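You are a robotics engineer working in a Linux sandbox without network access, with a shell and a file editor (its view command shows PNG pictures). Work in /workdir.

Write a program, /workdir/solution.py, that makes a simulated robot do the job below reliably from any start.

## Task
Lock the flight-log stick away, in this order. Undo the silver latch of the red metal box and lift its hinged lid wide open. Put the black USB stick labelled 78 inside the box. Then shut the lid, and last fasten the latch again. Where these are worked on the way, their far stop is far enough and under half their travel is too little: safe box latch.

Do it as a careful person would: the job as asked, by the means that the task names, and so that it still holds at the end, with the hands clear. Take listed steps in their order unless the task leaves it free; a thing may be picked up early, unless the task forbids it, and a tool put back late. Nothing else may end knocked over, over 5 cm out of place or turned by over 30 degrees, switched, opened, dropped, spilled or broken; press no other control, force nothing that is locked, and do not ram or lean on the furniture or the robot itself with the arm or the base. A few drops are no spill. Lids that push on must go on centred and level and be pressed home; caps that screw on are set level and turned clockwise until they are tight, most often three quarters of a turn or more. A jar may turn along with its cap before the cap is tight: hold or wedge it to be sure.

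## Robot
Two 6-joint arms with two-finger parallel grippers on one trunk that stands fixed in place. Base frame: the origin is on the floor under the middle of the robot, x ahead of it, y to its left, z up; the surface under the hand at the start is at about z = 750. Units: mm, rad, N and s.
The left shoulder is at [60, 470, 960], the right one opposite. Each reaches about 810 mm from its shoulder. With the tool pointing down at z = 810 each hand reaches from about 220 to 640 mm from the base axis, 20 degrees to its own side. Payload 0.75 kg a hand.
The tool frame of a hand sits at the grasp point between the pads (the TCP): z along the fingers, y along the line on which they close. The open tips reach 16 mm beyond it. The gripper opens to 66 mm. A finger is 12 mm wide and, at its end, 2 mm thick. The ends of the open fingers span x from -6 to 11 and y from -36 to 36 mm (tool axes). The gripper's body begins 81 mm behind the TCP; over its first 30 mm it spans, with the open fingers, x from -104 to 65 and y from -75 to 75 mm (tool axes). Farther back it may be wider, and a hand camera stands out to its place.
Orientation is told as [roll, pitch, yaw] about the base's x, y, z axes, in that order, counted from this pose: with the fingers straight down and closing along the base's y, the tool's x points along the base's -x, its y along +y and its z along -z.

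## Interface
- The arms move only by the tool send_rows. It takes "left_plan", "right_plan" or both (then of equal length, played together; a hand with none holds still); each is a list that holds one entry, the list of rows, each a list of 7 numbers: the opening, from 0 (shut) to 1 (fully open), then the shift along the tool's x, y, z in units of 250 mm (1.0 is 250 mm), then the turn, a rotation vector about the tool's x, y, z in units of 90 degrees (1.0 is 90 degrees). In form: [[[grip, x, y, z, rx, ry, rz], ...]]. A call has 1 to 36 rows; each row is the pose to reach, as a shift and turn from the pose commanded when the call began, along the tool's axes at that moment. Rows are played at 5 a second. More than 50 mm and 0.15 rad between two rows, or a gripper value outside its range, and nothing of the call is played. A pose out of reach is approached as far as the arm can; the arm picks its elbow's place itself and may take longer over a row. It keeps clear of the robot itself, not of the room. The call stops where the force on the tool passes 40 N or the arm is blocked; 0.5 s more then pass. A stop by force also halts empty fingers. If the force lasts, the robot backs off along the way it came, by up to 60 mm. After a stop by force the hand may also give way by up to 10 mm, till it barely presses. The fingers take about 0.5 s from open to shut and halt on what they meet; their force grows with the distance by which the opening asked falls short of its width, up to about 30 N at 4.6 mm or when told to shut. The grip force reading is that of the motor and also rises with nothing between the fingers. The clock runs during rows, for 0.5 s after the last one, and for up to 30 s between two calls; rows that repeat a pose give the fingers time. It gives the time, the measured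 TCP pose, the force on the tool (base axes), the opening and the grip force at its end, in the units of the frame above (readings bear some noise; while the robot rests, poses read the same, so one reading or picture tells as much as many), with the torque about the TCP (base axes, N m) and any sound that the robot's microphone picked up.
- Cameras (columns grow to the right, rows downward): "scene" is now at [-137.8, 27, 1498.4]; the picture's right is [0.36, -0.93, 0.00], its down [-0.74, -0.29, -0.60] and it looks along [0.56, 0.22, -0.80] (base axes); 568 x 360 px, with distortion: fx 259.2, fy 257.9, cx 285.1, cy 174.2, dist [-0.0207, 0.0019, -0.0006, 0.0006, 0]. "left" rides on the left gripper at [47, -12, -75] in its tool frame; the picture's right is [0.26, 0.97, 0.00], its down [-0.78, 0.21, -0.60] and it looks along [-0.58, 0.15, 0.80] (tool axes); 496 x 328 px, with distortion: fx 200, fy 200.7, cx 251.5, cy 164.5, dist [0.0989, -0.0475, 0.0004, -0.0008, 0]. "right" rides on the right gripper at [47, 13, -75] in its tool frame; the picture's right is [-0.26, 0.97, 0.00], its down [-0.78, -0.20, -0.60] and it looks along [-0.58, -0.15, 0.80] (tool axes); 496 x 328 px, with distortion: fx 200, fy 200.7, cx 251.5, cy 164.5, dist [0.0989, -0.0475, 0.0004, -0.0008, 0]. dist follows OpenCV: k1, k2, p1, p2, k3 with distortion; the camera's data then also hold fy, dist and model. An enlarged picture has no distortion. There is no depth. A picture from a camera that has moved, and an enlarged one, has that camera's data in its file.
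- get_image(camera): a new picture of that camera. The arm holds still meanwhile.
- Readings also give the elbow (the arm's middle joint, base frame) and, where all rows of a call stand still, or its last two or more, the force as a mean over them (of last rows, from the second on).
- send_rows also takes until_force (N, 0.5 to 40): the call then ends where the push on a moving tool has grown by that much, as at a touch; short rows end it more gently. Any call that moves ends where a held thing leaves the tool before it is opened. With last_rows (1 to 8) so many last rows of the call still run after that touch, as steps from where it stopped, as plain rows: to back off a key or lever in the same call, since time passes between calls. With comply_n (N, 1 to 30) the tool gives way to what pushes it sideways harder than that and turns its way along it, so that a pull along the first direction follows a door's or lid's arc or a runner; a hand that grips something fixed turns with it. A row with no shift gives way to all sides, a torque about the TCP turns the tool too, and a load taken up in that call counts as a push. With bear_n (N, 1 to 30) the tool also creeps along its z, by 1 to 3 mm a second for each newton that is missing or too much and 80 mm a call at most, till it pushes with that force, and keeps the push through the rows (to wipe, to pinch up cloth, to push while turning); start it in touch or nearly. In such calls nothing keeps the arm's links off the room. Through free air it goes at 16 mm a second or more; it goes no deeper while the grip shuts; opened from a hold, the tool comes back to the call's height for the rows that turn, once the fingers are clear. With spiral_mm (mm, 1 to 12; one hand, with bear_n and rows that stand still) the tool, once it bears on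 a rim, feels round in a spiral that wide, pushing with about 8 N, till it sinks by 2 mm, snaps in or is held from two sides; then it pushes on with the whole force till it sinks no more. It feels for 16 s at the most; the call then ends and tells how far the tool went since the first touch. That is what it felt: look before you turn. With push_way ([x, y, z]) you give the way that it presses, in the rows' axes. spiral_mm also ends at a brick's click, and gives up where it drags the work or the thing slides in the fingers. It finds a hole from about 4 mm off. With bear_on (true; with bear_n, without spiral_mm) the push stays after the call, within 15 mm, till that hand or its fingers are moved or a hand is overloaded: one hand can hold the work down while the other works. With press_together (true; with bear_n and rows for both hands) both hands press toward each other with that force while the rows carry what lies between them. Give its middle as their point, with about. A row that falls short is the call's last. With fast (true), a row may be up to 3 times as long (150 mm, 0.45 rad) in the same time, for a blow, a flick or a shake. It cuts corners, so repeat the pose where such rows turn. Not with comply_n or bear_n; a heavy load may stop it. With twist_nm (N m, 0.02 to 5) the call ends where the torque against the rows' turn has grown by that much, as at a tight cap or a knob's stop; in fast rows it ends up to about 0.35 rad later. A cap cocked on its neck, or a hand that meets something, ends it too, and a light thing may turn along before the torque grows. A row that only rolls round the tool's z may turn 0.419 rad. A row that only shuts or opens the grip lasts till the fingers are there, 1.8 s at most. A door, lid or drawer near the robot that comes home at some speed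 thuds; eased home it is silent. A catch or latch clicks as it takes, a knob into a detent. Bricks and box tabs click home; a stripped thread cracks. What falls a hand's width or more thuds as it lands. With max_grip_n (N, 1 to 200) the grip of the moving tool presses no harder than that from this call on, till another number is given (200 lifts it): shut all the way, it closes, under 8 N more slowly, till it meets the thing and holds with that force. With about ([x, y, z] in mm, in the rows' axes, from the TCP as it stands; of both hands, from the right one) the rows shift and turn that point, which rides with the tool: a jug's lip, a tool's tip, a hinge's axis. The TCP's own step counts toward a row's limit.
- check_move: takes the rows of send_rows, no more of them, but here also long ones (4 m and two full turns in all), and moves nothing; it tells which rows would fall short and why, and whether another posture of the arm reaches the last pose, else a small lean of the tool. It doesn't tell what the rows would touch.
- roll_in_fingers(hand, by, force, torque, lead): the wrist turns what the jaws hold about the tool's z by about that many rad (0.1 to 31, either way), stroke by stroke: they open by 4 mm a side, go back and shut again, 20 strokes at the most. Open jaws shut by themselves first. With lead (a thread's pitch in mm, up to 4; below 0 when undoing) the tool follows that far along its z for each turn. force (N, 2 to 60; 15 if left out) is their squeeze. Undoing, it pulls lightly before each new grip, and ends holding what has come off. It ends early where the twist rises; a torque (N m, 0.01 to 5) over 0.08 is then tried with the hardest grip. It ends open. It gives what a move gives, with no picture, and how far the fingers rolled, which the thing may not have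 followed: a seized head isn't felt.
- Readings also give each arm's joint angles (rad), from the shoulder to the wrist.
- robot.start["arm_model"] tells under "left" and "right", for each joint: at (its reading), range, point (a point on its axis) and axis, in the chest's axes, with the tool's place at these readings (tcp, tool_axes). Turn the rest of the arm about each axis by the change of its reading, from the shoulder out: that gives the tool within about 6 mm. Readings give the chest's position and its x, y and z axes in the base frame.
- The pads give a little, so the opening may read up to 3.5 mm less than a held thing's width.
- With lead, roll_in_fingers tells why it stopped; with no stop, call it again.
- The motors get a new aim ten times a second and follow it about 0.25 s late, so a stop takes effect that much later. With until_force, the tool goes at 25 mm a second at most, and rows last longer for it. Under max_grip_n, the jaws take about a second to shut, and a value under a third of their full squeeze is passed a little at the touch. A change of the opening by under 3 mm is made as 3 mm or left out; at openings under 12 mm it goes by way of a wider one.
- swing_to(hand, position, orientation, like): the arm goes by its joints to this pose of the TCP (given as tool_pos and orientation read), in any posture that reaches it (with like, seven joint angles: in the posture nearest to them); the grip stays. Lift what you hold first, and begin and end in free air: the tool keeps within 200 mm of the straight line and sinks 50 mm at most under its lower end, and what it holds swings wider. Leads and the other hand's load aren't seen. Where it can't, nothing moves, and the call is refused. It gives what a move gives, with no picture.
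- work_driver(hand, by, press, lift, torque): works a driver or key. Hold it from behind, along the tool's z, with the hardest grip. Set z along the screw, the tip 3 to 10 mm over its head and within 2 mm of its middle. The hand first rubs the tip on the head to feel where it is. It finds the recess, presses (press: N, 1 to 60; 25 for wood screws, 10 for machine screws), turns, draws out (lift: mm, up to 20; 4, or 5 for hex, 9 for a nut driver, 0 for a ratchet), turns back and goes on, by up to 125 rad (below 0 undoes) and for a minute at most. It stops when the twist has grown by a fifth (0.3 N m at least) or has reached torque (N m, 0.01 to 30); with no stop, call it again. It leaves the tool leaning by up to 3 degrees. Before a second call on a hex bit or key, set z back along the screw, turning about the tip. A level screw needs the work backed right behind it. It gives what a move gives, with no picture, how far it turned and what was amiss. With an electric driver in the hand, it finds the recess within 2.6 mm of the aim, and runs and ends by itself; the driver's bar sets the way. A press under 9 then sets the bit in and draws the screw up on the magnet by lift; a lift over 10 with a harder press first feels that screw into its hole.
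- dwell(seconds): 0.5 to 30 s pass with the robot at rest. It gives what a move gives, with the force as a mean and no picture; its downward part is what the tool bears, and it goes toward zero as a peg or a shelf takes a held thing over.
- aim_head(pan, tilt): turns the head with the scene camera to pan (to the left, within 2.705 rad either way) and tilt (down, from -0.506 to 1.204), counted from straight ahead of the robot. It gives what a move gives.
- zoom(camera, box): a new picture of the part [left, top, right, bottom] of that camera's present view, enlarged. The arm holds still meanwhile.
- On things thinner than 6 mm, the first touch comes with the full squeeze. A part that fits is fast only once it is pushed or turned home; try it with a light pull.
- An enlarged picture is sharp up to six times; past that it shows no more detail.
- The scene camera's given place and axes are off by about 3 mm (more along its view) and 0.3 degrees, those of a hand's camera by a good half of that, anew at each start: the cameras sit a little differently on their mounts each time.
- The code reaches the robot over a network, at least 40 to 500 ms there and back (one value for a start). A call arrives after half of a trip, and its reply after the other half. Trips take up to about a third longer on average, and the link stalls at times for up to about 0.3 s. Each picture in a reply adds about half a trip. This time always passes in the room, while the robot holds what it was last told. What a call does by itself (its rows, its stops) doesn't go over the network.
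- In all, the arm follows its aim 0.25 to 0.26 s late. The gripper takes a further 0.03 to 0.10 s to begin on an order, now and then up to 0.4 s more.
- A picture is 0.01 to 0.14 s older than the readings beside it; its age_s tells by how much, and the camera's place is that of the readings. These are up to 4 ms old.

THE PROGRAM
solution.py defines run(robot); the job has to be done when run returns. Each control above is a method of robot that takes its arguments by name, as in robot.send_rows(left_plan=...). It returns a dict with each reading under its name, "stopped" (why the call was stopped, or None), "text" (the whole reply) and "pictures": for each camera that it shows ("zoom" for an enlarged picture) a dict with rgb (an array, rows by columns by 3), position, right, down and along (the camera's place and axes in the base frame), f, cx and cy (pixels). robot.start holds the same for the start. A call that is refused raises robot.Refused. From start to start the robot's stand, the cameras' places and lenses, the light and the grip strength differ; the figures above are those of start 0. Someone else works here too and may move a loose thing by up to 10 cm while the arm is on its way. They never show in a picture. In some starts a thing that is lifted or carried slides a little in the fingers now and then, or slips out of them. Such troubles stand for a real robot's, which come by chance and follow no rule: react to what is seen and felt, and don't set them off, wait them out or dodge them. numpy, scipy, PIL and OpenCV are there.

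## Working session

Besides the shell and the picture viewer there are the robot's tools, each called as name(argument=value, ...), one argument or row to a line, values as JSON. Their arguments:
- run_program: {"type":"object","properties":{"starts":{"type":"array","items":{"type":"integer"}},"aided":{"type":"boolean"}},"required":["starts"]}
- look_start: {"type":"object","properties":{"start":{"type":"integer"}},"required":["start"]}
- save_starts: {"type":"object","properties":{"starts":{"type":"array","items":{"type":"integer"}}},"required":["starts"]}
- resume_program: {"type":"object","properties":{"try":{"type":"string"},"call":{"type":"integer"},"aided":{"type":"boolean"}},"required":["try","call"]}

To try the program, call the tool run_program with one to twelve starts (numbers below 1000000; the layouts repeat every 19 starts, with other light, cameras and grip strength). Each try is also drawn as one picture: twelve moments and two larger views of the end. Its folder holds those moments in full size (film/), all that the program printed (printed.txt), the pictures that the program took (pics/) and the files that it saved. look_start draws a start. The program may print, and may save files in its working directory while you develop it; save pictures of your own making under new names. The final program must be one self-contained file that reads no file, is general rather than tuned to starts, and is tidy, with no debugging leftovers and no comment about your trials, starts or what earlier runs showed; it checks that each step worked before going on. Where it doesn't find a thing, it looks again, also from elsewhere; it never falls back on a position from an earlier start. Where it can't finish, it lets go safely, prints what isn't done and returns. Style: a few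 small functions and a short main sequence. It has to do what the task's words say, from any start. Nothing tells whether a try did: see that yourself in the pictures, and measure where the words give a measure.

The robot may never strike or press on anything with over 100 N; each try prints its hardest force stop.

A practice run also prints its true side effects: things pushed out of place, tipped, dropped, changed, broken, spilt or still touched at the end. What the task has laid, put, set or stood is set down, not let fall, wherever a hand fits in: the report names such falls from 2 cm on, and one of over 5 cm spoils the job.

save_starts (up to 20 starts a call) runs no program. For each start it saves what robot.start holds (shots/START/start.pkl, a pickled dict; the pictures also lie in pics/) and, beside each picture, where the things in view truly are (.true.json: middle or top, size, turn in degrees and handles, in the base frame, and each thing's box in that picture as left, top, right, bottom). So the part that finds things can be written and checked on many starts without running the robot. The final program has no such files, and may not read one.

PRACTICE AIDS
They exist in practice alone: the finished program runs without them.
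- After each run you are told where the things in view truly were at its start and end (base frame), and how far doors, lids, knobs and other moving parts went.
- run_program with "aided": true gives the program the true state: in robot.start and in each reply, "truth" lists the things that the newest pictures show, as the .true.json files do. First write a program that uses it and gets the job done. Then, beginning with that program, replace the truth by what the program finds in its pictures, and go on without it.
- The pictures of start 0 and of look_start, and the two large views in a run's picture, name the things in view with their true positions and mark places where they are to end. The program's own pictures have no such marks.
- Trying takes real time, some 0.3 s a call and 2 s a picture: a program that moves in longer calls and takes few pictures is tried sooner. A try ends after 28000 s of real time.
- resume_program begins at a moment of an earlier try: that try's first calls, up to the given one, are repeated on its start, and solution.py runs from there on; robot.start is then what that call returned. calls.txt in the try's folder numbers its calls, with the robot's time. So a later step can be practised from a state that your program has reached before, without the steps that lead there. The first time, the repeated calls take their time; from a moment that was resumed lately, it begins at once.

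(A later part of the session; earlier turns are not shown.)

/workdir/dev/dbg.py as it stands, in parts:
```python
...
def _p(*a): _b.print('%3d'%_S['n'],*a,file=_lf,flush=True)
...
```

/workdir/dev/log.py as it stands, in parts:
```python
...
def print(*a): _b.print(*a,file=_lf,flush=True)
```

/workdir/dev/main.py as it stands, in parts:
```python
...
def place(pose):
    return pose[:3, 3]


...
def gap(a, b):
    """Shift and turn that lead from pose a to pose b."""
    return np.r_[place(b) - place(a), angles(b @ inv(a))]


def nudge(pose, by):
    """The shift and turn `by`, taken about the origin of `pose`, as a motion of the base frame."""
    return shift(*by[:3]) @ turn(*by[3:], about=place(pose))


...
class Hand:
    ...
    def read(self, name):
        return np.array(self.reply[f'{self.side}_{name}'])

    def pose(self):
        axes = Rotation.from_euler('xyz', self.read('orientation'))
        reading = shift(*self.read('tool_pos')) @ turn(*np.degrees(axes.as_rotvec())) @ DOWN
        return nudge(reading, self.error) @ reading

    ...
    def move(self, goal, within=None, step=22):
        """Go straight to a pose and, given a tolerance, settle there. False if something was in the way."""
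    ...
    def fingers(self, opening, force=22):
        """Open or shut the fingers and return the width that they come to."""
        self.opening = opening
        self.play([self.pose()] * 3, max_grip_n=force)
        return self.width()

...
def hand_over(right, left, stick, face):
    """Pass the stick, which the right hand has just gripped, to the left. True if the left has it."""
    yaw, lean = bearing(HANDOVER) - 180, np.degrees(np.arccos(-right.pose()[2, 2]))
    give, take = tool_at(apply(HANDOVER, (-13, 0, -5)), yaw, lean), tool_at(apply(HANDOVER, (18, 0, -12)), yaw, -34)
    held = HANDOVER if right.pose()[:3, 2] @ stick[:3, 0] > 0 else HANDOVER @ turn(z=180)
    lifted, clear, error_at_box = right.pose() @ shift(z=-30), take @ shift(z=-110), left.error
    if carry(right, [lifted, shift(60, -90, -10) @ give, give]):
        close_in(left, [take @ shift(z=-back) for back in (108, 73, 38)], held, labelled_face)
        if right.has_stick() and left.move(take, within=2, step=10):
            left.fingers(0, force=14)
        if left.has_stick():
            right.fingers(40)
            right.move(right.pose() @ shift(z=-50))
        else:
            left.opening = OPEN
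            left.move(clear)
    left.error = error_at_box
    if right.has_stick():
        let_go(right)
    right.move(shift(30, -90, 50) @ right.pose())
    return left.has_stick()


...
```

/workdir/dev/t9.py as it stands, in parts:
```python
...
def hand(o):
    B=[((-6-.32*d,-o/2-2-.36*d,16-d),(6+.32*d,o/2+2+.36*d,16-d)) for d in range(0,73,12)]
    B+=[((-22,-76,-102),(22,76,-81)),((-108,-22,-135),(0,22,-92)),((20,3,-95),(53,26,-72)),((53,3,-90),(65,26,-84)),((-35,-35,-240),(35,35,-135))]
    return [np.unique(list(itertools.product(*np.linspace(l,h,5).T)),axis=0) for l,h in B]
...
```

```bash
cd /workdir; awk '$1>=72 && $1<=94' runs/036_start27/log.txt | grep -v " fit" | cut -c1-125; echo; grep -h "true_up" runs/03[2346]_*/log.txt | wc -l; for r in runs/03[2346]_*; do python3 - $r <<'E'
import sys,re
t=open(sys.argv[1]+'/log.txt').read().split('\n'); out=[]; on=False; eb=''
for l in t:
    if 'face_box' in l and not out: eb=l.split('face_box')[1].split(']')[0]+']'
    if 'carry True' in l and not out: on=True
    if on and 'find_face' in l: out.append(re.sub(r'\s+',' ',l.split('lab')[1].split('(')[0]))
    if on and 'true_up' in l: last=re.sub(r'\s+',' ',l.split('true_up')[1].split('(')[0])
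    if on and 'close_in' in l: on=False; print(sys.argv[1][5:],re.sub(r'\s+',' ',eb),out[0],l.split('close_in')[1].split()[0],globals().get('last',''))
E
done | cut -c1-150
```

```text
 72       TRUE usb stick ([530.0, -200.0, 764.0], -21.0, 89)
 72 r 105.3 n5 [ 520. -220.  768.] e [ 0.6 -3.4 -2.2] 0.4 F [ 14   5 -10] w 19.9 
 72     fetch True (2.3s)
 73       TRUE usb stick ([522.0, -218.0, 787.0], -21.0, 89)
 73 r 106.4 n2 [ 512. -238.  790.] e [-0.7  0.2 -0. ] 0.3 F [ 13   5 -10] w 19.9 
 74       TRUE usb stick ([343.0, -270.0, 805.0], 37.0, 88)
 74 r 109.4 n11 [ 356. -287.  810.] e [-0.2 -0.5 -6.5] 1.1 F [12  2 -8] w 19.9 
 75       TRUE usb stick ([341.0, -269.0, 812.0], 38.0, 89)
 75 r 110.5 n2 [ 353. -287.  817.] e [-2.7  0.  -0.3] 0.4 F [ 2  1 -9] w 19.9 
 76       TRUE usb stick ([285.0, -181.0, 821.0], 38.0, 88)
 76 r 112.4 n6 [ 297. -199.  827.] e [ 0.8 -1.8 -0.3] 0.6 F [13  6 -7] w 19.9 
 76     carry True (0.0s)
 77       TRUE usb stick ([284.0, -180.0, 822.0], 38.0, 88)
 77 l 118.4 n26 [ 231. -106.  909.] e [ 1.8  1.8 -1.8] 0.9 F [-3 20  0] w 65.9 
 78 l 119.5 n2 [ 229. -111.  910.] e [-0.3 -2.4 -0.7] 0.6 F [  4 -21  -1] w 65.9 
 79       TRUE usb stick ([283.0, -180.0, 822.0], 38.0, 88)
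 80     find_face lab [ 285.6 -201.2  820.   126.8] (0.1s)
 80     true_up [12.  21.8 -8.2  2.1  5.5  4.8] (0.0s)
 81 l 121.3 n2 [ 241. -123.  884.] e [-0.   1.2  2.1] 0.3 F [-3 22  2] w 65.9 
 83     find_face lab [ 281.8 -178.8  820.   127.2] (0.1s)
 83     true_up [13.6 22.1 -9.4  1.7  5.7  4.4] (0.0s)
 84 l 123.2 n2 [ 253. -141.  853.] e [ 0.4 -1.4  0.1] 0.2 F [-5 23  2] w 65.9 
 86     find_face lab [ 282.7 -178.5  820.   127. ] (0.1s)
 86     true_up [ 13.8  21.6 -10.3   1.6   5.6   4.5] (0.0s)
 86     close_in 3 (0.4s)
 87       TRUE usb stick ([283.0, -180.0, 823.0], 38.0, 88)
 87 l 125.5 n4 [ 266. -159.  822.] e [-0.  -2.1  0.4] 0.1 F [-6 28  2] w 65.9 
 88 l 126.6 n2 [ 266. -157.  824.] e [ 0.6 -0.5  2.3] 0.4 F [  6 -31  -7] w 65.9 
 89 l 127.7 n2 [ 267. -156.  824.] e [1.7 0.8 3. ] 0.3 F [-3 19  3] w 65.9 
 90 l 128.8 n2 [ 266. -156.  815.] e [ 0.2  0.9 -6.6] 0.5 F [-5 27  4] w 65.9 
 91 l 130.7 n6 [ 228. -109.  917.] e [-0.9 -1.8  4.3] 0.7 F [  4 -22  -2] w 65.9 
 92       TRUE usb stick ([283.0, -181.0, 768.0], 38.0, 88)
 92 r 132.7 n6 [ 296. -199.  774.] e [-0.1 -0.4 -1.3] 0.8 F [-9 -5  5] w 19.9 
 93       TRUE usb stick ([283.0, -181.0, 764.0], 38.0, 88)
 93 r 134.4 n5 [ 296. -198.  769.] e [ 0.4  0.5 -4.2] 0.2 F [-7 -6  6] w 19.9 
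 94       TRUE usb stick ([284.0, -180.0, 764.0], 38.0, 88)
 94 r 135.5 n2 [ 296. -198.  769.] e [ 0.2  0.2 -0.1] 0.0 F [-7 -4  7] w 19.9 

216
032_start10  [ 1.7 9.9 -1.2 2.1 -1.4 -0.3]  [ 289.2 -192.7 820. 126. ]  3  [-0.1 15.8 -8.5 2.4 -1. 0.6] 
032_start14  [-4.6 11.8 -1.6 0.6 2.4 -2.8]  [ 276.7 -188. 820. 126. ]  3  [ 5.4 8.7 -10. 1.8 1.8 -1.5] 
032_start16  [ 2.3 1.9 -3. 0.8 -3.4 2.2]  [ 287.3 -168. 820. 127.4]  3  [ 2.5 -9.3 -4.5 0.9 -1.8 1.6] 
032_start19  [ 2.8 -4.9 -0.2 -1.3 -0.6 2.3]  [ 290.4 -175.7 820. 128.5]  3  [ 4.6 -10.2 -0. -0.8 4.7 1.6] 
032_start20  [ 3.5 8. 0.5 -1.3 -0.1 2.4]  [ 289.8 -189.1 820. 127.7]  3  [ 5.2 10.9 -7.5 -1.2 0.2 1.6] 
032_start3  [ 8.9 2.4 -1.7 1.6 0.1 1.9]  [ 286.8 -198.5 820. 126.3]  3  [ 15.6 7.6 -17. 1.8 -1. 2.2] 
032_start4  [-6.7 4.4 -3.4 0.3 -0.6 0.5]  [ 283.6 -183.5 820. 127.3]  3  [-4.2 10.3 -0.5 0.3 2.9 0.5] 
032_start6  [-5.1 11.6 -1.5 -0.3 1.3 1. ]  [ 285. -186.4 820. 126. ]  3  [ 1. 8.3 -10.6 0.2 2.2 2.1] 
033_start19  [ 2.3 -4.5 -0.1 -1.3 -0.6 2.2]  [ 296.8 -186.1 820. 127.7]  3  [-2.3 1. -2.9 -2.6 4. 2.1] 
033_start21  [ 3.2 -2.3 -3.1 0.2 -4.1 -5.4]  [ 291.1 -192.8 820. 126. ]  3  [-5.7 8.5 -6.7 0.7 -5.6 -4.6] 
033_start22  [-7.2 3.3 -2.4 1.6 -0.4 1.5]  [ 284.9 -187.4 820. 125.6]  3  [ -2.1 3. -12.9 1.1 0. 2.6] 
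033_start23  [ 0.1 14.5 -3.3 0.6 -0.7 0.1]  [ 289. -189. 820. 127.5]  3  [ 2.2 18.9 -10.5 -0.5 1. -0. ] 
033_start25  [ 4.7 1.6 0.5 -0.4 1.3 1. ]  [ 287.8 -190. 820. 126.4]  3  [ 8.9 2.5 -9. -0.1 2.3 1.7] 
033_start38  [ 5.2 3.9 -0.1 -1.5 -0.8 2.2]  [ 284.8 -175.8 820. 127.8]  3  [14.1 -3.8 -7. -2.6 3.1 1.7] 
033_start41  [ 2.6 -1.3 0.3 1. -0.1 0.9]  [ 288.9 -190.8 820. 125.8]  3  [ 3.3 0. -9.3 1.4 -0.3 1.9] 
033_start44  [-0.5 6.4 0.9 -0.4 1.8 1.6]  [ 285.9 -192.9 820. 126.2]  3  [ 4.1 8.9 -8.4 0.8 1.7 2.2] 
034_start26  [ 4.1 4.1 2.2 -0.3 1.2 -2.7]  [ 279.9 -196.6 820. 124.9]  3  [11.4 6.6 -9.1 1.2 -1.8 -1.3] 
034_start27  [ 2.8 14. 2.2 0.9 4. 4.3]  [ 283.1 -198.4 820. 126.7]  3  [14.6 21.2 -8.4 1.5 5.4 4.4] 
034_start28  [-3.9 -1.7 -6.6 -1.2 -3.7 -1.9]  [ 286.4 -181.8 820. 127.7]  3  [-2.2 -3.3 -9. 0.7 -2.8 -2.9] 
034_start29  [ 5. 2.5 -1.8 2.5 -1.2 -0.4]  [ 284.2 -182. 820. 125.4]  3  [ 3.2 2.8 -4.6 2.7 -1. 1.1] 
034_start30  [ 1.4 6.2 -5.9 1.3 -3. -1. ]  [ 283.4 -169.3 820. 126.4]  3  [ 7.1 -8.8 -14.4 0.5 -2.6 -0.4] 
034_start31  [10. 9.7 -2. 1.7 -0.7 -1.9]  [ 283.2 -187.1 820. 125.9]  3  [10.9 9.7 -8.9 3.9 -3.1 -1.3] 
034_start33  [ 2.7 4. -1. 0.4 2.4 -2.7]  [ 271.4 -180.7 820. 125.7]  3  [11.8 -1.1 -5. 1.2 0.5 -1.3] 
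034_start34  [ 6.2 -5.5 -4. 0.7 -2.3 -0.6]  [ 283.5 -180.7 820. 126.3]  3  [ 4.4 -1.8 -1.9 1. -1.4 -0.1] 
034_start35  [-3.3 1. -4.3 0.7 -3.3 2. ]  [ 297. -175.2 820. 127.7]  3  [-10.3 -4.1 -7.6 0.3 -1.3 1.2] 
034_start36  [ 1.9 7.8 -7.2 2.1 -2.3 1.2]  [ 296. -187.3 820. 127.2]  3  [ -1.9 10.2 -13.9 1.8 -0.2 1.1] 
034_start37  [-1.5 -7.1 2.4 -3.1 0.3 2.4]  [ 284.9 -190.4 820. 127.1]  3  [-0.5 6.4 6.7 -2.3 3.2 2.2] 
036_start26  [ 3.7 4.3 2.6 -0.4 1.2 -2.8]  [ 277.4 -191.6 820. 125.9]  3  [14.6 1.6 -7.4 2.8 -1.3 -2.1] 
036_start27  [ 3.3 14.1 1.9 1. 4. 4.4]  [ 285.6 -201.2 820. 126.8]  3  [ 13.8 21.6 -10.3 1.6 5.6 4.5] 
036_start36  [ 1.9 7.7 -7.2 2.1 -2.3 1.2]  [ 296. -185.8 820. 126.9]  3  [ -1.9 9.2 -13.5 1.2 0.4 1.5] 
036_start38  [ 5.5 3.9 -0.3 -1.5 -0.8 2.2]  [ 290.3 -181.8 820. 127.5]  3  [11.6 -0.6 -9.4 -3.2 4. 2.1] 
036_start39  [ 1.2 -2. -0.1 -1.2 -0. 2.6]  [ 286.6 -187.3 820. 127.4]  3  [ 1.9 4.9 -2.2 -1. 0.8 2. ] 
036_start40  [-0.2 3.2 -5.7 0.6 -4. -5.5]  [ 285.4 -186.1 820. 125.5]  3  [-5.3 9. -9.5 0.6 -5.8 -4.3] 
```

```bash
cd /workdir; sed -i 's/left.move(take, within=2, step=10)/left.move(take, within=3, step=10)/' dev/main.py; cat > dev/drop.py <<'E'

_carry0=carry; _plan=[]
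def carry(hand, way):
    if not _plan:
        rng=np.random.default_rng(int(abs(hand.robot.start['left_tool_pos'][1]*10+hand.robot.start['right_tool_pos'][0]*100)))
        _plan.append([('left',0,1),('left',1,rng.uniform(.2,.6)),('left',1,rng.uniform(.6,1)),('left',1,rng.uniform(.6,1)),('left',2,rng.uniform(0,.3)),('right',1,rng.uniform(.1,1)),('right',2,rng.uniform(.3,1))][rng.integers(7)])
    if len(_plan)==1 and hand.side==_plan[0][0]:
        _plan.append(1); _,k,frac=_plan[0]
        _carry0(hand, way[:k]); p=hand.pose(); hand.move(nudge(p, gap(p,way[k])*frac)@p)
        _p('DROP',_plan[0],place(hand.pose())); hand.fingers(30); hand.fingers(0)
        return False
    return _carry0(hand, way)
E
cat dev/main.py dev/dbg.py dev/drop.py > solution.py
```

```text
(no output)
```

run_program(
  starts=[42,43,45,46,57,60],
  aided=true,
)

```text
start 42: the program ran to its end; ended at 310 s after 216 calls; force stops 0; side effects: none; picture: runs/037_start42/film.png
truly, at the start (base frame, mm): safe box latch middle [227.0, 130.0, 861.0], turned to 0.0 degrees (shut 0.0, open 90.0); safe box lid middle [318.0, 220.0, 853.0], turned to -0.0 degrees (shut 0.0, open 100.0); usb stick middle [544.0, -105.0, 758.0], turned -4.0 degrees; battery safe box middle [309.0, 220.0, 802.0], turned -90.0 degrees; aisle side propeller middle [551.0, -490.0, 870.0], turned -90.0 degrees; propeller nut middle [359.0, -3.0, 907.0], turned -90.0 degrees; aisle side small motor middle [557.0, -506.0, 857.0], turned to 0.0 degrees (shut 0.0, open 360.0); blue parts tray middle [495.0, 370.0, 759.0], turned -90.0 degrees; aisle side heavy motor middle [359.0, -3.0, 860.0], turned to -0.0 degrees (shut 0.0, open 360.0); yellow parts tray middle [495.0, 230.0, 759.0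], turned -90.0 degrees
truly, at the end (base frame, mm): safe box latch middle [227.0, 131.0, 861.0], turned to -0.0 degrees (shut 0.0, open 90.0); safe box lid middle [318.0, 221.0, 853.0], turned to -0.0 degrees (shut 0.0, open 100.0); aisle side propeller middle [551.0, -490.0, 870.0], turned -90.0 degrees; aisle side small motor middle [557.0, -506.0, 857.0], turned to 0.0 degrees (shut 0.0, open 360.0); battery safe box middle [310.0, 221.0, 802.0], turned -90.0 degrees; microfibre cloth middle [303.0, 648.0, 753.0], its own corners [[189.0, 744.0, 753.0], [204.0, 540.0, 753.0], [410.0, 555.0, 753.0], [394.0, 759.0, 754.0]], 100% lying open; blue parts tray middle [495.0, 370.0, 759.0], turned -90.0 degrees
truly, parts that move: safe box latch turns from 0 (shut) to 90 (open) degrees: 0 at the start, 0 to 90 on the way, -0 at the end; safe box lid turns from 0 (shut) to 100 (open) degrees: -0 at the start, -0 to 100 on the way, -0 at the end; aisle side small motor turns from 0 (shut) to 360 (open) degrees: 0 at the start, 0 to 0 on the way, 0 at the end; aisle side heavy motor turns from 0 (shut) to 360 (open) degrees: -0 at the start, -0 to -0 on the way, -0 at the end; outer heavy motor turns from 0 (shut) to 360 (open) degrees: -0 at the start, -0 to -0 on the way, -0 at the end; inner whip aerial turns from 0 (shut) to 75 (open) degrees: -0 at the start, -0 to -0 on the way, -0 at the end; outer whip aerial turns from 0 (shut) to 75 (open) degrees: -0 at the start, -0 to -0 on the way, -0 at the end; inner heavy motor turns from 0 (shut) to 360 (open) degrees: -0 at the start, -0 to -0 on the way, -0 at the end

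start 43: the program ran to its end; ended at 387 s after 215 calls; force stops 0; side effects: none; picture: runs/037_start43/film.png
truly, at the start (base frame, mm): safe box latch middle [227.0, 80.0, 861.0], turned to 0.0 degrees (shut 0.0, open 90.0); safe box lid middle [318.0, 170.0, 853.0], turned to -0.0 degrees (shut 0.0, open 100.0); usb stick middle [544.0, -155.0, 758.0], turned -4.0 degrees; battery safe box middle [309.0, 170.0, 802.0], turned -90.0 degrees; propeller nut middle [359.0, -53.0, 907.0], turned -90.0 degrees; aisle side heavy motor middle [359.0, -53.0, 860.0], turned to -0.0 degrees (shut 0.0, open 360.0); aisle side propeller middle [551.0, -540.0, 870.0], turned -90.0 degrees; aisle side small motor middle [557.0, -556.0, 857.0], turned to 0.0 degrees (shut 0.0, open 360.0); yellow parts tray middle [495.0, 180.0, 759.0], turned -90.0 degrees; blue parts tray middle [495.0, 320.0, 759.0], turned -90.0 degrees
truly, at the end (base frame, mm): safe box latch middle [226.0, 85.0, 861.0], turned to -0.0 degrees (shut 0.0, open 90.0); safe box lid middle [319.0, 173.0, 853.0], turned to -0.0 degrees (shut 0.0, open 100.0); aisle side propeller middle [551.0, -540.0, 870.0], turned -90.0 degrees; aisle side small motor middle [557.0, -556.0, 857.0], turned to 0.0 degrees (shut 0.0, open 360.0); microfibre cloth middle [303.0, 598.0, 753.0], its own corners [[189.0, 694.0, 753.0], [204.0, 490.0, 753.0], [410.0, 505.0, 753.0], [394.0, 709.0, 754.0]], 100% lying open; battery safe box middle [310.0, 173.0, 802.0], turned -91.0 degrees; blue parts tray middle [495.0, 320.0, 759.0], turned -90.0 degrees
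truly, parts that move: safe box latch turns from 0 (shut) to 90 (open) degrees: 0 at the start, 0 to 90 on the way, -0 at the end; safe box lid turns from 0 (shut) to 100 (open) degrees: -0 at the start, -0 to 100 on the way, -0 at the end; aisle side heavy motor turns from 0 (shut) to 360 (open) degrees: -0 at the start, -0 to -0 on the way, -0 at the end; aisle side small motor turns from 0 (shut) to 360 (open) degrees: 0 at the start, 0 to 0 on the way, 0 at the end; outer heavy motor turns from 0 (shut) to 360 (open) degrees: -0 at the start, -0 to -0 on the way, -0 at the end; inner whip aerial turns from 0 (shut) to 75 (open) degrees: -0 at the start, -0 to -0 on the way, -0 at the end; outer whip aerial turns from 0 (shut) to 75 (open) degrees: -0 at the start, -0 to -0 on the way, -0 at the end; inner heavy motor turns from 0 (shut) to 360 (open) degrees: -0 at the start, -0 to -0 on the way, -0 at the end

start 45: the program ran to its end; ended at 962 s after 647 calls; force stops 1, the hardest at 40 N; side effects: none; picture: runs/037_start45/film.png
truly, at the start (base frame, mm): safe box latch middle [227.0, 130.0, 861.0], turned to 0.0 degrees (shut 0.0, open 90.0); safe box lid middle [318.0, 220.0, 853.0], turned to -0.0 degrees (shut 0.0, open 100.0); usb stick middle [544.0, -105.0, 758.0], turned -4.0 degrees; battery safe box middle [309.0, 220.0, 802.0], turned -90.0 degrees; aisle side propeller middle [551.0, -490.0, 870.0], turned -90.0 degrees; propeller nut middle [359.0, -3.0, 907.0], turned -90.0 degrees; aisle side small motor middle [557.0, -506.0, 857.0], turned to 0.0 degrees (shut 0.0, open 360.0); aisle side heavy motor middle [359.0, -3.0, 860.0], turned to -0.0 degrees (shut 0.0, open 360.0)
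truly, at the end (base frame, mm): safe box latch middle [221.0, 126.0, 861.0], turned to 90.0 degrees (shut 0.0, open 90.0); safe box lid middle [427.0, 220.0, 938.0], turned to 100.0 degrees (shut 0.0, open 100.0); usb stick middle [208.0, 41.0, 755.0], turned 5.0 degrees; battery safe box top [320.0, 221.0, 753.0], turned -90.0 degrees; aisle side propeller middle [551.0, -490.0, 870.0], turned -90.0 degrees; aisle side small motor middle [557.0, -506.0, 857.0], turned to 0.0 degrees (shut 0.0, open 360.0); battery safe box middle [310.0, 221.0, 802.0], turned -90.0 degrees; microfibre cloth middle [303.0, 648.0, 753.0], its own corners [[189.0, 744.0, 753.0], [204.0, 540.0, 753.0], [410.0, 555.0, 753.0], [394.0, 759.0, 754.0]], 100% lying open; blue parts tray middle [495.0, 370.0, 759.0], turned -90.0 degrees
truly, parts that move: safe box latch turns from 0 (shut) to 90 (open) degrees: 0 at the start, 0 to 90 on the way, 90 at the end; safe box lid turns from 0 (shut) to 100 (open) degrees: -0 at the start, -0 to 100 on the way, 100 at the end; aisle side small motor turns from 0 (shut) to 360 (open) degrees: 0 at the start, 0 to 0 on the way, 0 at the end; aisle side heavy motor turns from 0 (shut) to 360 (open) degrees: -0 at the start, -0 to -0 on the way, -0 at the end; outer heavy motor turns from 0 (shut) to 360 (open) degrees: -0 at the start, -0 to -0 on the way, -0 at the end; inner whip aerial turns from 0 (shut) to 75 (open) degrees: -0 at the start, -0 to -0 on the way, -0 at the end; outer whip aerial turns from 0 (shut) to 75 (open) degrees: -0 at the start, -0 to -0 on the way, -0 at the end; inner heavy motor turns from 0 (shut) to 360 (open) degrees: -0 at the start, -0 to -0 on the way, -0 at the end
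Stopped: the stick could not be put into the box. Not done: put the stick in the box, shut the lid, fasten the latch.

start 46: the program ran to its end; ended at 296 s after 216 calls; force stops 0; side effects: none; picture: runs/037_start46/film.png
truly, at the start (base frame, mm): safe box latch middle [227.0, 80.0, 861.0], turned to 0.0 degrees (shut 0.0, open 90.0); safe box lid middle [318.0, 170.0, 853.0], turned to -0.0 degrees (shut 0.0, open 100.0); usb stick middle [544.0, -155.0, 758.0], turned -4.0 degrees; propeller nut middle [359.0, -53.0, 907.0], turned -90.0 degrees; battery safe box middle [309.0, 170.0, 802.0], turned -90.0 degrees; aisle side propeller middle [551.0, -540.0, 870.0], turned -90.0 degrees; aisle side small motor middle [557.0, -556.0, 857.0], turned to 0.0 degrees (shut 0.0, open 360.0); aisle side heavy motor middle [359.0, -53.0, 860.0], turned to -0.0 degrees (shut 0.0, open 360.0)
truly, at the end (base frame, mm): safe box latch middle [229.0, 83.0, 861.0], turned to -0.0 degrees (shut 0.0, open 90.0); safe box lid middle [321.0, 172.0, 853.0], turned to -0.0 degrees (shut 0.0, open 100.0); aisle side propeller middle [551.0, -540.0, 870.0], turned -90.0 degrees; aisle side small motor middle [557.0, -556.0, 857.0], turned to 0.0 degrees (shut 0.0, open 360.0); battery safe box middle [312.0, 172.0, 802.0], turned -91.0 degrees; microfibre cloth middle [303.0, 598.0, 753.0], its own corners [[189.0, 694.0, 753.0], [204.0, 490.0, 753.0], [410.0, 505.0, 753.0], [394.0, 709.0, 754.0]], 100% lying open; blue parts tray middle [495.0, 320.0, 759.0], turned -90.0 degrees
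truly, parts that move: safe box latch turns from 0 (shut) to 90 (open) degrees: 0 at the start, 0 to 90 on the way, -0 at the end; safe box lid turns from 0 (shut) to 100 (open) degrees: -0 at the start, -0 to 100 on the way, -0 at the end; aisle side small motor turns from 0 (shut) to 360 (open) degrees: 0 at the start, 0 to 0 on the way, 0 at the end; aisle side heavy motor turns from 0 (shut) to 360 (open) degrees: -0 at the start, -0 to -0 on the way, -0 at the end; outer heavy motor turns from 0 (shut) to 360 (open) degrees: -0 at the start, -0 to -0 on the way, -0 at the end; inner whip aerial turns from 0 (shut) to 75 (open) degrees: -0 at the start, -0 to -0 on the way, -0 at the end; outer whip aerial turns from 0 (shut) to 75 (open) degrees: -0 at the start, -0 to -0 on the way, -0 at the end; inner heavy motor turns from 0 (shut) to 360 (open) degrees: -0 at the start, -0 to -0 on the way, -0 at the end

start 57: the program ran to its end; ended at 294 s after 212 calls; force stops 0; side effects: none; picture: runs/037_start57/film.png
truly, at the start (base frame, mm): safe box latch middle [277.0, 80.0, 861.0], turned to 0.0 degrees (shut 0.0, open 90.0); safe box lid middle [368.0, 170.0, 853.0], turned to -0.0 degrees (shut 0.0, open 100.0); usb stick middle [594.0, -155.0, 758.0], turned -4.0 degrees; battery safe box middle [359.0, 170.0, 802.0], turned -90.0 degrees; propeller nut middle [409.0, -53.0, 907.0], turned -90.0 degrees; aisle side heavy motor middle [409.0, -53.0, 860.0], turned to -0.0 degrees (shut 0.0, open 360.0); aisle side propeller middle [601.0, -540.0, 870.0], turned -90.0 degrees; aisle side small motor middle [607.0, -556.0, 857.0], turned to 0.0 degrees (shut 0.0, open 360.0); yellow parts tray middle [545.0, 180.0, 759.0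], turned -90.0 degrees
truly, at the end (base frame, mm): safe box latch middle [279.0, 84.0, 861.0], turned to -0.0 degrees (shut 0.0, open 90.0); safe box lid middle [372.0, 172.0, 853.0], turned to -0.0 degrees (shut 0.0, open 100.0); microfibre cloth middle [353.0, 598.0, 753.0], its own corners [[239.0, 694.0, 753.0], [254.0, 490.0, 753.0], [460.0, 505.0, 753.0], [444.0, 709.0, 754.0]], 100% lying open; aisle side propeller middle [601.0, -540.0, 870.0], turned -90.0 degrees; battery safe box middle [363.0, 172.0, 802.0], turned -91.0 degrees; aisle side small motor middle [607.0, -556.0, 857.0], turned to 0.0 degrees (shut 0.0, open 360.0)
truly, parts that move: safe box latch turns from 0 (shut) to 90 (open) degrees: 0 at the start, 0 to 90 on the way, -0 at the end; safe box lid turns from 0 (shut) to 100 (open) degrees: -0 at the start, -0 to 100 on the way, -0 at the end; aisle side heavy motor turns from 0 (shut) to 360 (open) degrees: -0 at the start, -0 to -0 on the way, -0 at the end; aisle side small motor turns from 0 (shut) to 360 (open) degrees: 0 at the start, 0 to 0 on the way, 0 at the end; outer heavy motor turns from 0 (shut) to 360 (open) degrees: -0 at the start, -0 to -0 on the way, -0 at the end; inner whip aerial turns from 0 (shut) to 75 (open) degrees: -0 at the start, -0 to -0 on the way, -0 at the end; outer whip aerial turns from 0 (shut) to 75 (open) degrees: -0 at the start, -0 to -0 on the way, -0 at the end; inner heavy motor turns from 0 (shut) to 360 (open) degrees: -0 at the start, -0 to -0 on the way, -0 at the end

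start 60: the program ran to its end; ended at 365 s after 208 calls; force stops 0; side effects: none; picture: runs/037_start60/film.png
truly, at the start (base frame, mm): safe box latch middle [277.0, 80.0, 861.0], turned to 0.0 degrees (shut 0.0, open 90.0); safe box lid middle [368.0, 170.0, 853.0], turned to -0.0 degrees (shut 0.0, open 100.0); usb stick middle [594.0, -155.0, 758.0], turned -4.0 degrees; propeller nut middle [409.0, -53.0, 907.0], turned -90.0 degrees; aisle side heavy motor middle [409.0, -53.0, 860.0], turned to -0.0 degrees (shut 0.0, open 360.0); battery safe box middle [359.0, 170.0, 802.0], turned -90.0 degrees; yellow parts tray middle [545.0, 180.0, 759.0], turned -90.0 degrees
truly, at the end (base frame, mm): safe box latch middle [275.0, 82.0, 861.0], turned to -0.0 degrees (shut 0.0, open 90.0); safe box lid middle [367.0, 170.0, 853.0], turned to -0.0 degrees (shut 0.0, open 100.0); microfibre cloth middle [353.0, 598.0, 753.0], its own corners [[239.0, 694.0, 753.0], [254.0, 490.0, 753.0], [460.0, 505.0, 753.0], [444.0, 709.0, 754.0]], 100% lying open; aisle side propeller middle [601.0, -540.0, 870.0], turned -90.0 degrees; battery safe box middle [358.0, 171.0, 802.0], turned -91.0 degrees; aisle side small motor middle [607.0, -556.0, 857.0], turned to 0.0 degrees (shut 0.0, open 360.0)
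truly, parts that move: safe box latch turns from 0 (shut) to 90 (open) degrees: 0 at the start, 0 to 90 on the way, -0 at the end; safe box lid turns from 0 (shut) to 100 (open) degrees: -0 at the start, -0 to 100 on the way, -0 at the end; aisle side heavy motor turns from 0 (shut) to 360 (open) degrees: -0 at the start, -0 to -0 on the way, -0 at the end; aisle side small motor turns from 0 (shut) to 360 (open) degrees: 0 at the start, 0 to 0 on the way, 0 at the end; outer heavy motor turns from 0 (shut) to 360 (open) degrees: -0 at the start, -0 to -0 on the way, -0 at the end; inner whip aerial turns from 0 (shut) to 75 (open) degrees: -0 at the start, -0 to -0 on the way, -0 at the end; outer whip aerial turns from 0 (shut) to 75 (open) degrees: -0 at the start, -0 to -0 on the way, -0 at the end; inner heavy motor turns from 0 (shut) to 360 (open) degrees: -0 at the start, -0 to -0 on the way, -0 at the end
```

```bash
cd /workdir; for r in runs/037_*; do echo ${r#runs/} $(grep DROP $r/log.txt | cut -c1-90) '->' $(grep -A12 DROP $r/log.txt | grep "TRUE usb" | tail -1 | cut -c25-) end $(grep "TRUE usb" $r/log.txt | tail -1 | cut -c25-); done; n=$(grep DROP runs/037_start45/log.txt | awk '{print $1}'); awk -v n=$n '$1>=n && $1<=n+62' runs/037_start45/log.txt | grep -v " fit\|find_box" | cut -c1-125
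```

```text
037_start42 98 DROP ('left', 1, 0.34226967707779904) [256.3 -68. 906. ] -> ([268.0, -61.0, 755.0], 56.0, 90) end ([315.0, 203.0, 758.0], 0.0, 90)
037_start43 96 DROP ('left', 0, 1) [ 249.9 -128.6 897.7] -> ([263.0, -140.0, 755.0], 39.0, 90) end ([318.0, 163.0, 758.0], -1.0, 90)
037_start45 98 DROP ('left', 1, 0.6347232198011691) [261.5 -8.8 905.5] -> ([253.0, 0.0, 755.0], 4.0, 90) end ([208.0, 41.0, 755.0], 5.0, 90)
037_start46 97 DROP ('left', 0, 1) [ 233. -134.8 900.6] -> ([238.0, -114.0, 755.0], 34.0, 90) end ([320.0, 164.0, 758.0], 1.0, 90)
037_start57 96 DROP ('left', 1, 0.2666163122881292) [271.6 -90.1 897.2] -> ([271.0, -76.0, 755.0], -117.0, 90) end ([370.0, 151.0, 758.0], 180.0, 90)
037_start60 95 DROP ('left', 1, 0.4557151103495838) [282.1 -64.9 906.2] -> ([249.0, -6.0, 755.0], -14.0, 90) end ([364.0, 149.0, 758.0], 0.0, 90)
 98       TRUE usb stick ([262.0, -30.0, 891.0], 13.0, 110)
 98 l 138.8 n7 [262.  -9. 905.] e [-0.3  0.8 -5. ] 0.3 F [  8 -20  -3] w 19.7 
 98 DROP ('left', 1, 0.6347232198011691) [261.5  -8.8 905.5]
 99       TRUE usb stick ([253.0, 0.0, 755.0], 4.0, 90)
 99 l 140.1 n3 [261.  -6. 905.] e [-0.4  2.4 -0.5] 0.5 F [  4 -10  -5] w 29.8  heard: thud
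100 l 142.4 n3 [261.  -6. 905.] e [-0.2  0.1  0.4] 0.3 F [  6 -14  -4] w 0.0 
101 l 143.9 n3 [262.  -6. 905.] e [0.7 0.4 0.1] 0.3 F [  8 -18   0] w 35.9 
102 l 145.2 n3 [258.   3. 945.] e [-0.8  0.6 -2.4] 0.2 F [-1  2 -9] w 35.9 
103 l 150.1 n21 [ 247.  423. 1099.] e [ -3.3   2.9 -20.8] 2.2 F [ 1 -2 -8] w 35.9 
104 r 151.1 n2 [ 342. -316.  937.] e [-3.5 -0.2 -3.4] 0.5 F [-3  1 -9] w 39.9 
105 r 154.4 n13 [ 277. -449. 1116.] e [-3.2  1.  -3.9] 0.6 F [  0   1 -10] w 39.9 
107     find_face lab [261.   -8.8 761.   93.5] (0.6s)
110     best_grasp [261.7 -20.5 756. ] in stick [-11.8  -0.   -5. ] head 100 lean 38 (1.6s)
111 r 162.7 n16 [ 312. -252.  903.] e [ 2.9 -1.4  2.9] 1.4 F [2 0 6] w 65.7 
112 r 165.0 n8 [ 279. -120.  821.] e [-1.4 -1.4 -0.9] 0.5 F [-7 -9  5] w 65.7 
114     find_face lab [268.6  -9.9 761.   94.6] (0.1s)
114     true_up [10.7  0.1  0.9  2.5  1.1 -0.6] (0.0s)
115 r 166.7 n2 [275. -98. 810.] e [-0.5 -0.1  0.7] 0.1 F [ -7 -10   6] w 65.7 
117     find_face lab [260.7  -9.4 761.   93.6] (0.2s)
117     true_up [11.6 -0.   2.8  2.1  1.4 -0.6] (0.0s)
118       TRUE usb stick ([212.0, 37.0, 755.0], 5.0, 90)
118 r 168.4 n2 [271. -76. 797.] e [0.4 0.  0.1] 0.2 F [ -6 -10   6] w 65.7 
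119       TRUE usb stick ([208.0, 41.0, 755.0], 5.0, 90)
120     find_face lab None (0.1s)
120     close_in 2 (0.5s)
121 r 170.3 n3 [272. -74. 777.] e [1.  1.  0.3] 0.5 F [ -8 -11   6] w 65.7 
122 r 172.6 n8 [264. -31. 768.] e [ 0.4 -0.4 -0.6] 0.3 F [ -6 -11   6] w 65.7 
123 r 174.3 n5 [264. -29. 766.] e [ 0.5  1.3 -2.2] 0.2 F [ -8 -14  11] w 65.5 
124 r 178.6 n3 [268. -29. 765.] e [ 4.1  0.8 -1.1] 0.4 F [-3 -8  7] w 0.0 
125 r 179.8 n3 [261. -26. 765.] e [-6.9  2.2  0.8] 1.1 F [2 3 0] w 58.6 stopped in row 1 (right hand): the force on the tool 
126 r 181.4 n5 [271. -68. 777.] e [1.4 2.2 3.8] 0.5 F [  8  12 -10] w 65.5 
127 r 182.5 n2 [270. -77. 797.] e [-0.6 -0.5  0.4] 0.2 F [ 8 10 -9] w 65.5 
128 r 185.2 n10 [ 306. -252.  897.] e [-3.  -1.5 -3.1] 0.5 F [10  5 -7] w 65.5 
128     fetch False (2.2s)
129 r 186.2 n2 [ 304. -254.  938.] e [-1.5 -2.4 -2.2] 0.2 F [ -2   0 -12] w 65.5 
130 r 190.1 n16 [ 279. -449. 1116.] e [-1.5  1.3 -4.2] 0.7 F [  1   1 -10] w 65.5 
132     find_face lab None (0.7s)
132     find_face bla None (0.6s)
133     find_face lab None (0.8s)
133     find_face bla None (0.5s)
134     find_face lab None (0.8s)
134     find_face bla None (0.6s)
135     find_face lab None (0.6s)
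135     find_face bla None (0.5s)
136     find_face lab None (0.8s)
136     find_face bla None (0.5s)
137     find_face lab None (0.6s)
137     find_face bla None (0.7s)
138     find_face lab None (0.8s)
138     find_face bla None (0.6s)
139     find_face lab None (0.8s)
139     find_face bla None (0.6s)
140     find_face lab None (0.7s)
140     find_face bla None (0.7s)
141 r 208.6 n17 [ 180. -156.  930.] e [ 1.8 -6.2 -3.7] 1.1 F [ -6 -12  -1] w 65.5 
142 r 210.3 n5 [ 276. -148.  915.] e [-1.6  1.6  0.9] 0.2 F [-12 -12  -3] w 65.5 
144     find_face lab [220.   51.2 761.   94.4] (0.7s)
147     best_grasp [238.8  31.5 756. ] in stick [-21.1 -17.2  -5. ] head 100 lean 38 (1.6s)
148 r 218.6 n15 [ 311. -249.  901.] e [1.9 1.3 1.2] 1.0 F [12  5 -2] w 65.5 
149 r 221.2 n10 [265. -70. 817.] e [ 4.4 -1.3  0.2] 0.9 F [ -6 -10   6] w 65.5 
150 r 222.3 n2 [262. -66. 817.] e [ 1.4  2.  -0.1] 0.4 F [4 5 3] w 65.5 
152     find_face lab [215.9  33.4 761.   94.4] (0.1s)
152     true_up [14.7 17.9  2.7  2.2  0.8 -0.7] (0.0s)
153 r 224.1 n2 [255. -47. 807.] e [ 0.5 -0.7  0.3] 0.2 F [3 3 4] w 65.5 
155     find_face lab [219.3  50.2 761.   94.3] (0.1s)
155     true_up [16.  18.7  3.4  1.9  1.  -0.5] (0.0s)
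156 r 225.9 n2 [247. -25. 796.] e [-1.7 -1.  -1.3] 0.5 F [ -6 -10   6] w 65.5 
158     find_face lab [219.6  51.  761.   94.4] (0.1s)
158     true_up [16.6 18.7  3.7  1.9  1.2 -0.4] (0.0s)
158     close_in 3 (0.5s)
159 r 227.4 n2 [248. -24. 796.] e [-0.5 -1.8 19.6] 8.0 F [ -5 -10   6] w 65.5 
160 r 228.2 n2 [248. -24. 796.] e [-0.4 -1.6 19.7] 8.0 F [-4 -9  6] w 65.5 
```

```bash
cd /workdir; wc -l dev/main.py; ls runs | tail -20
```

```text
734 dev/main.py
034_start31
034_start32
034_start33
034_start34
034_start35
034_start36
034_start37
035_start32
036_start26
036_start27
036_start36
036_start38
036_start39
036_start40
037_start42
037_start43
037_start45
037_start46
037_start57
037_start60
```

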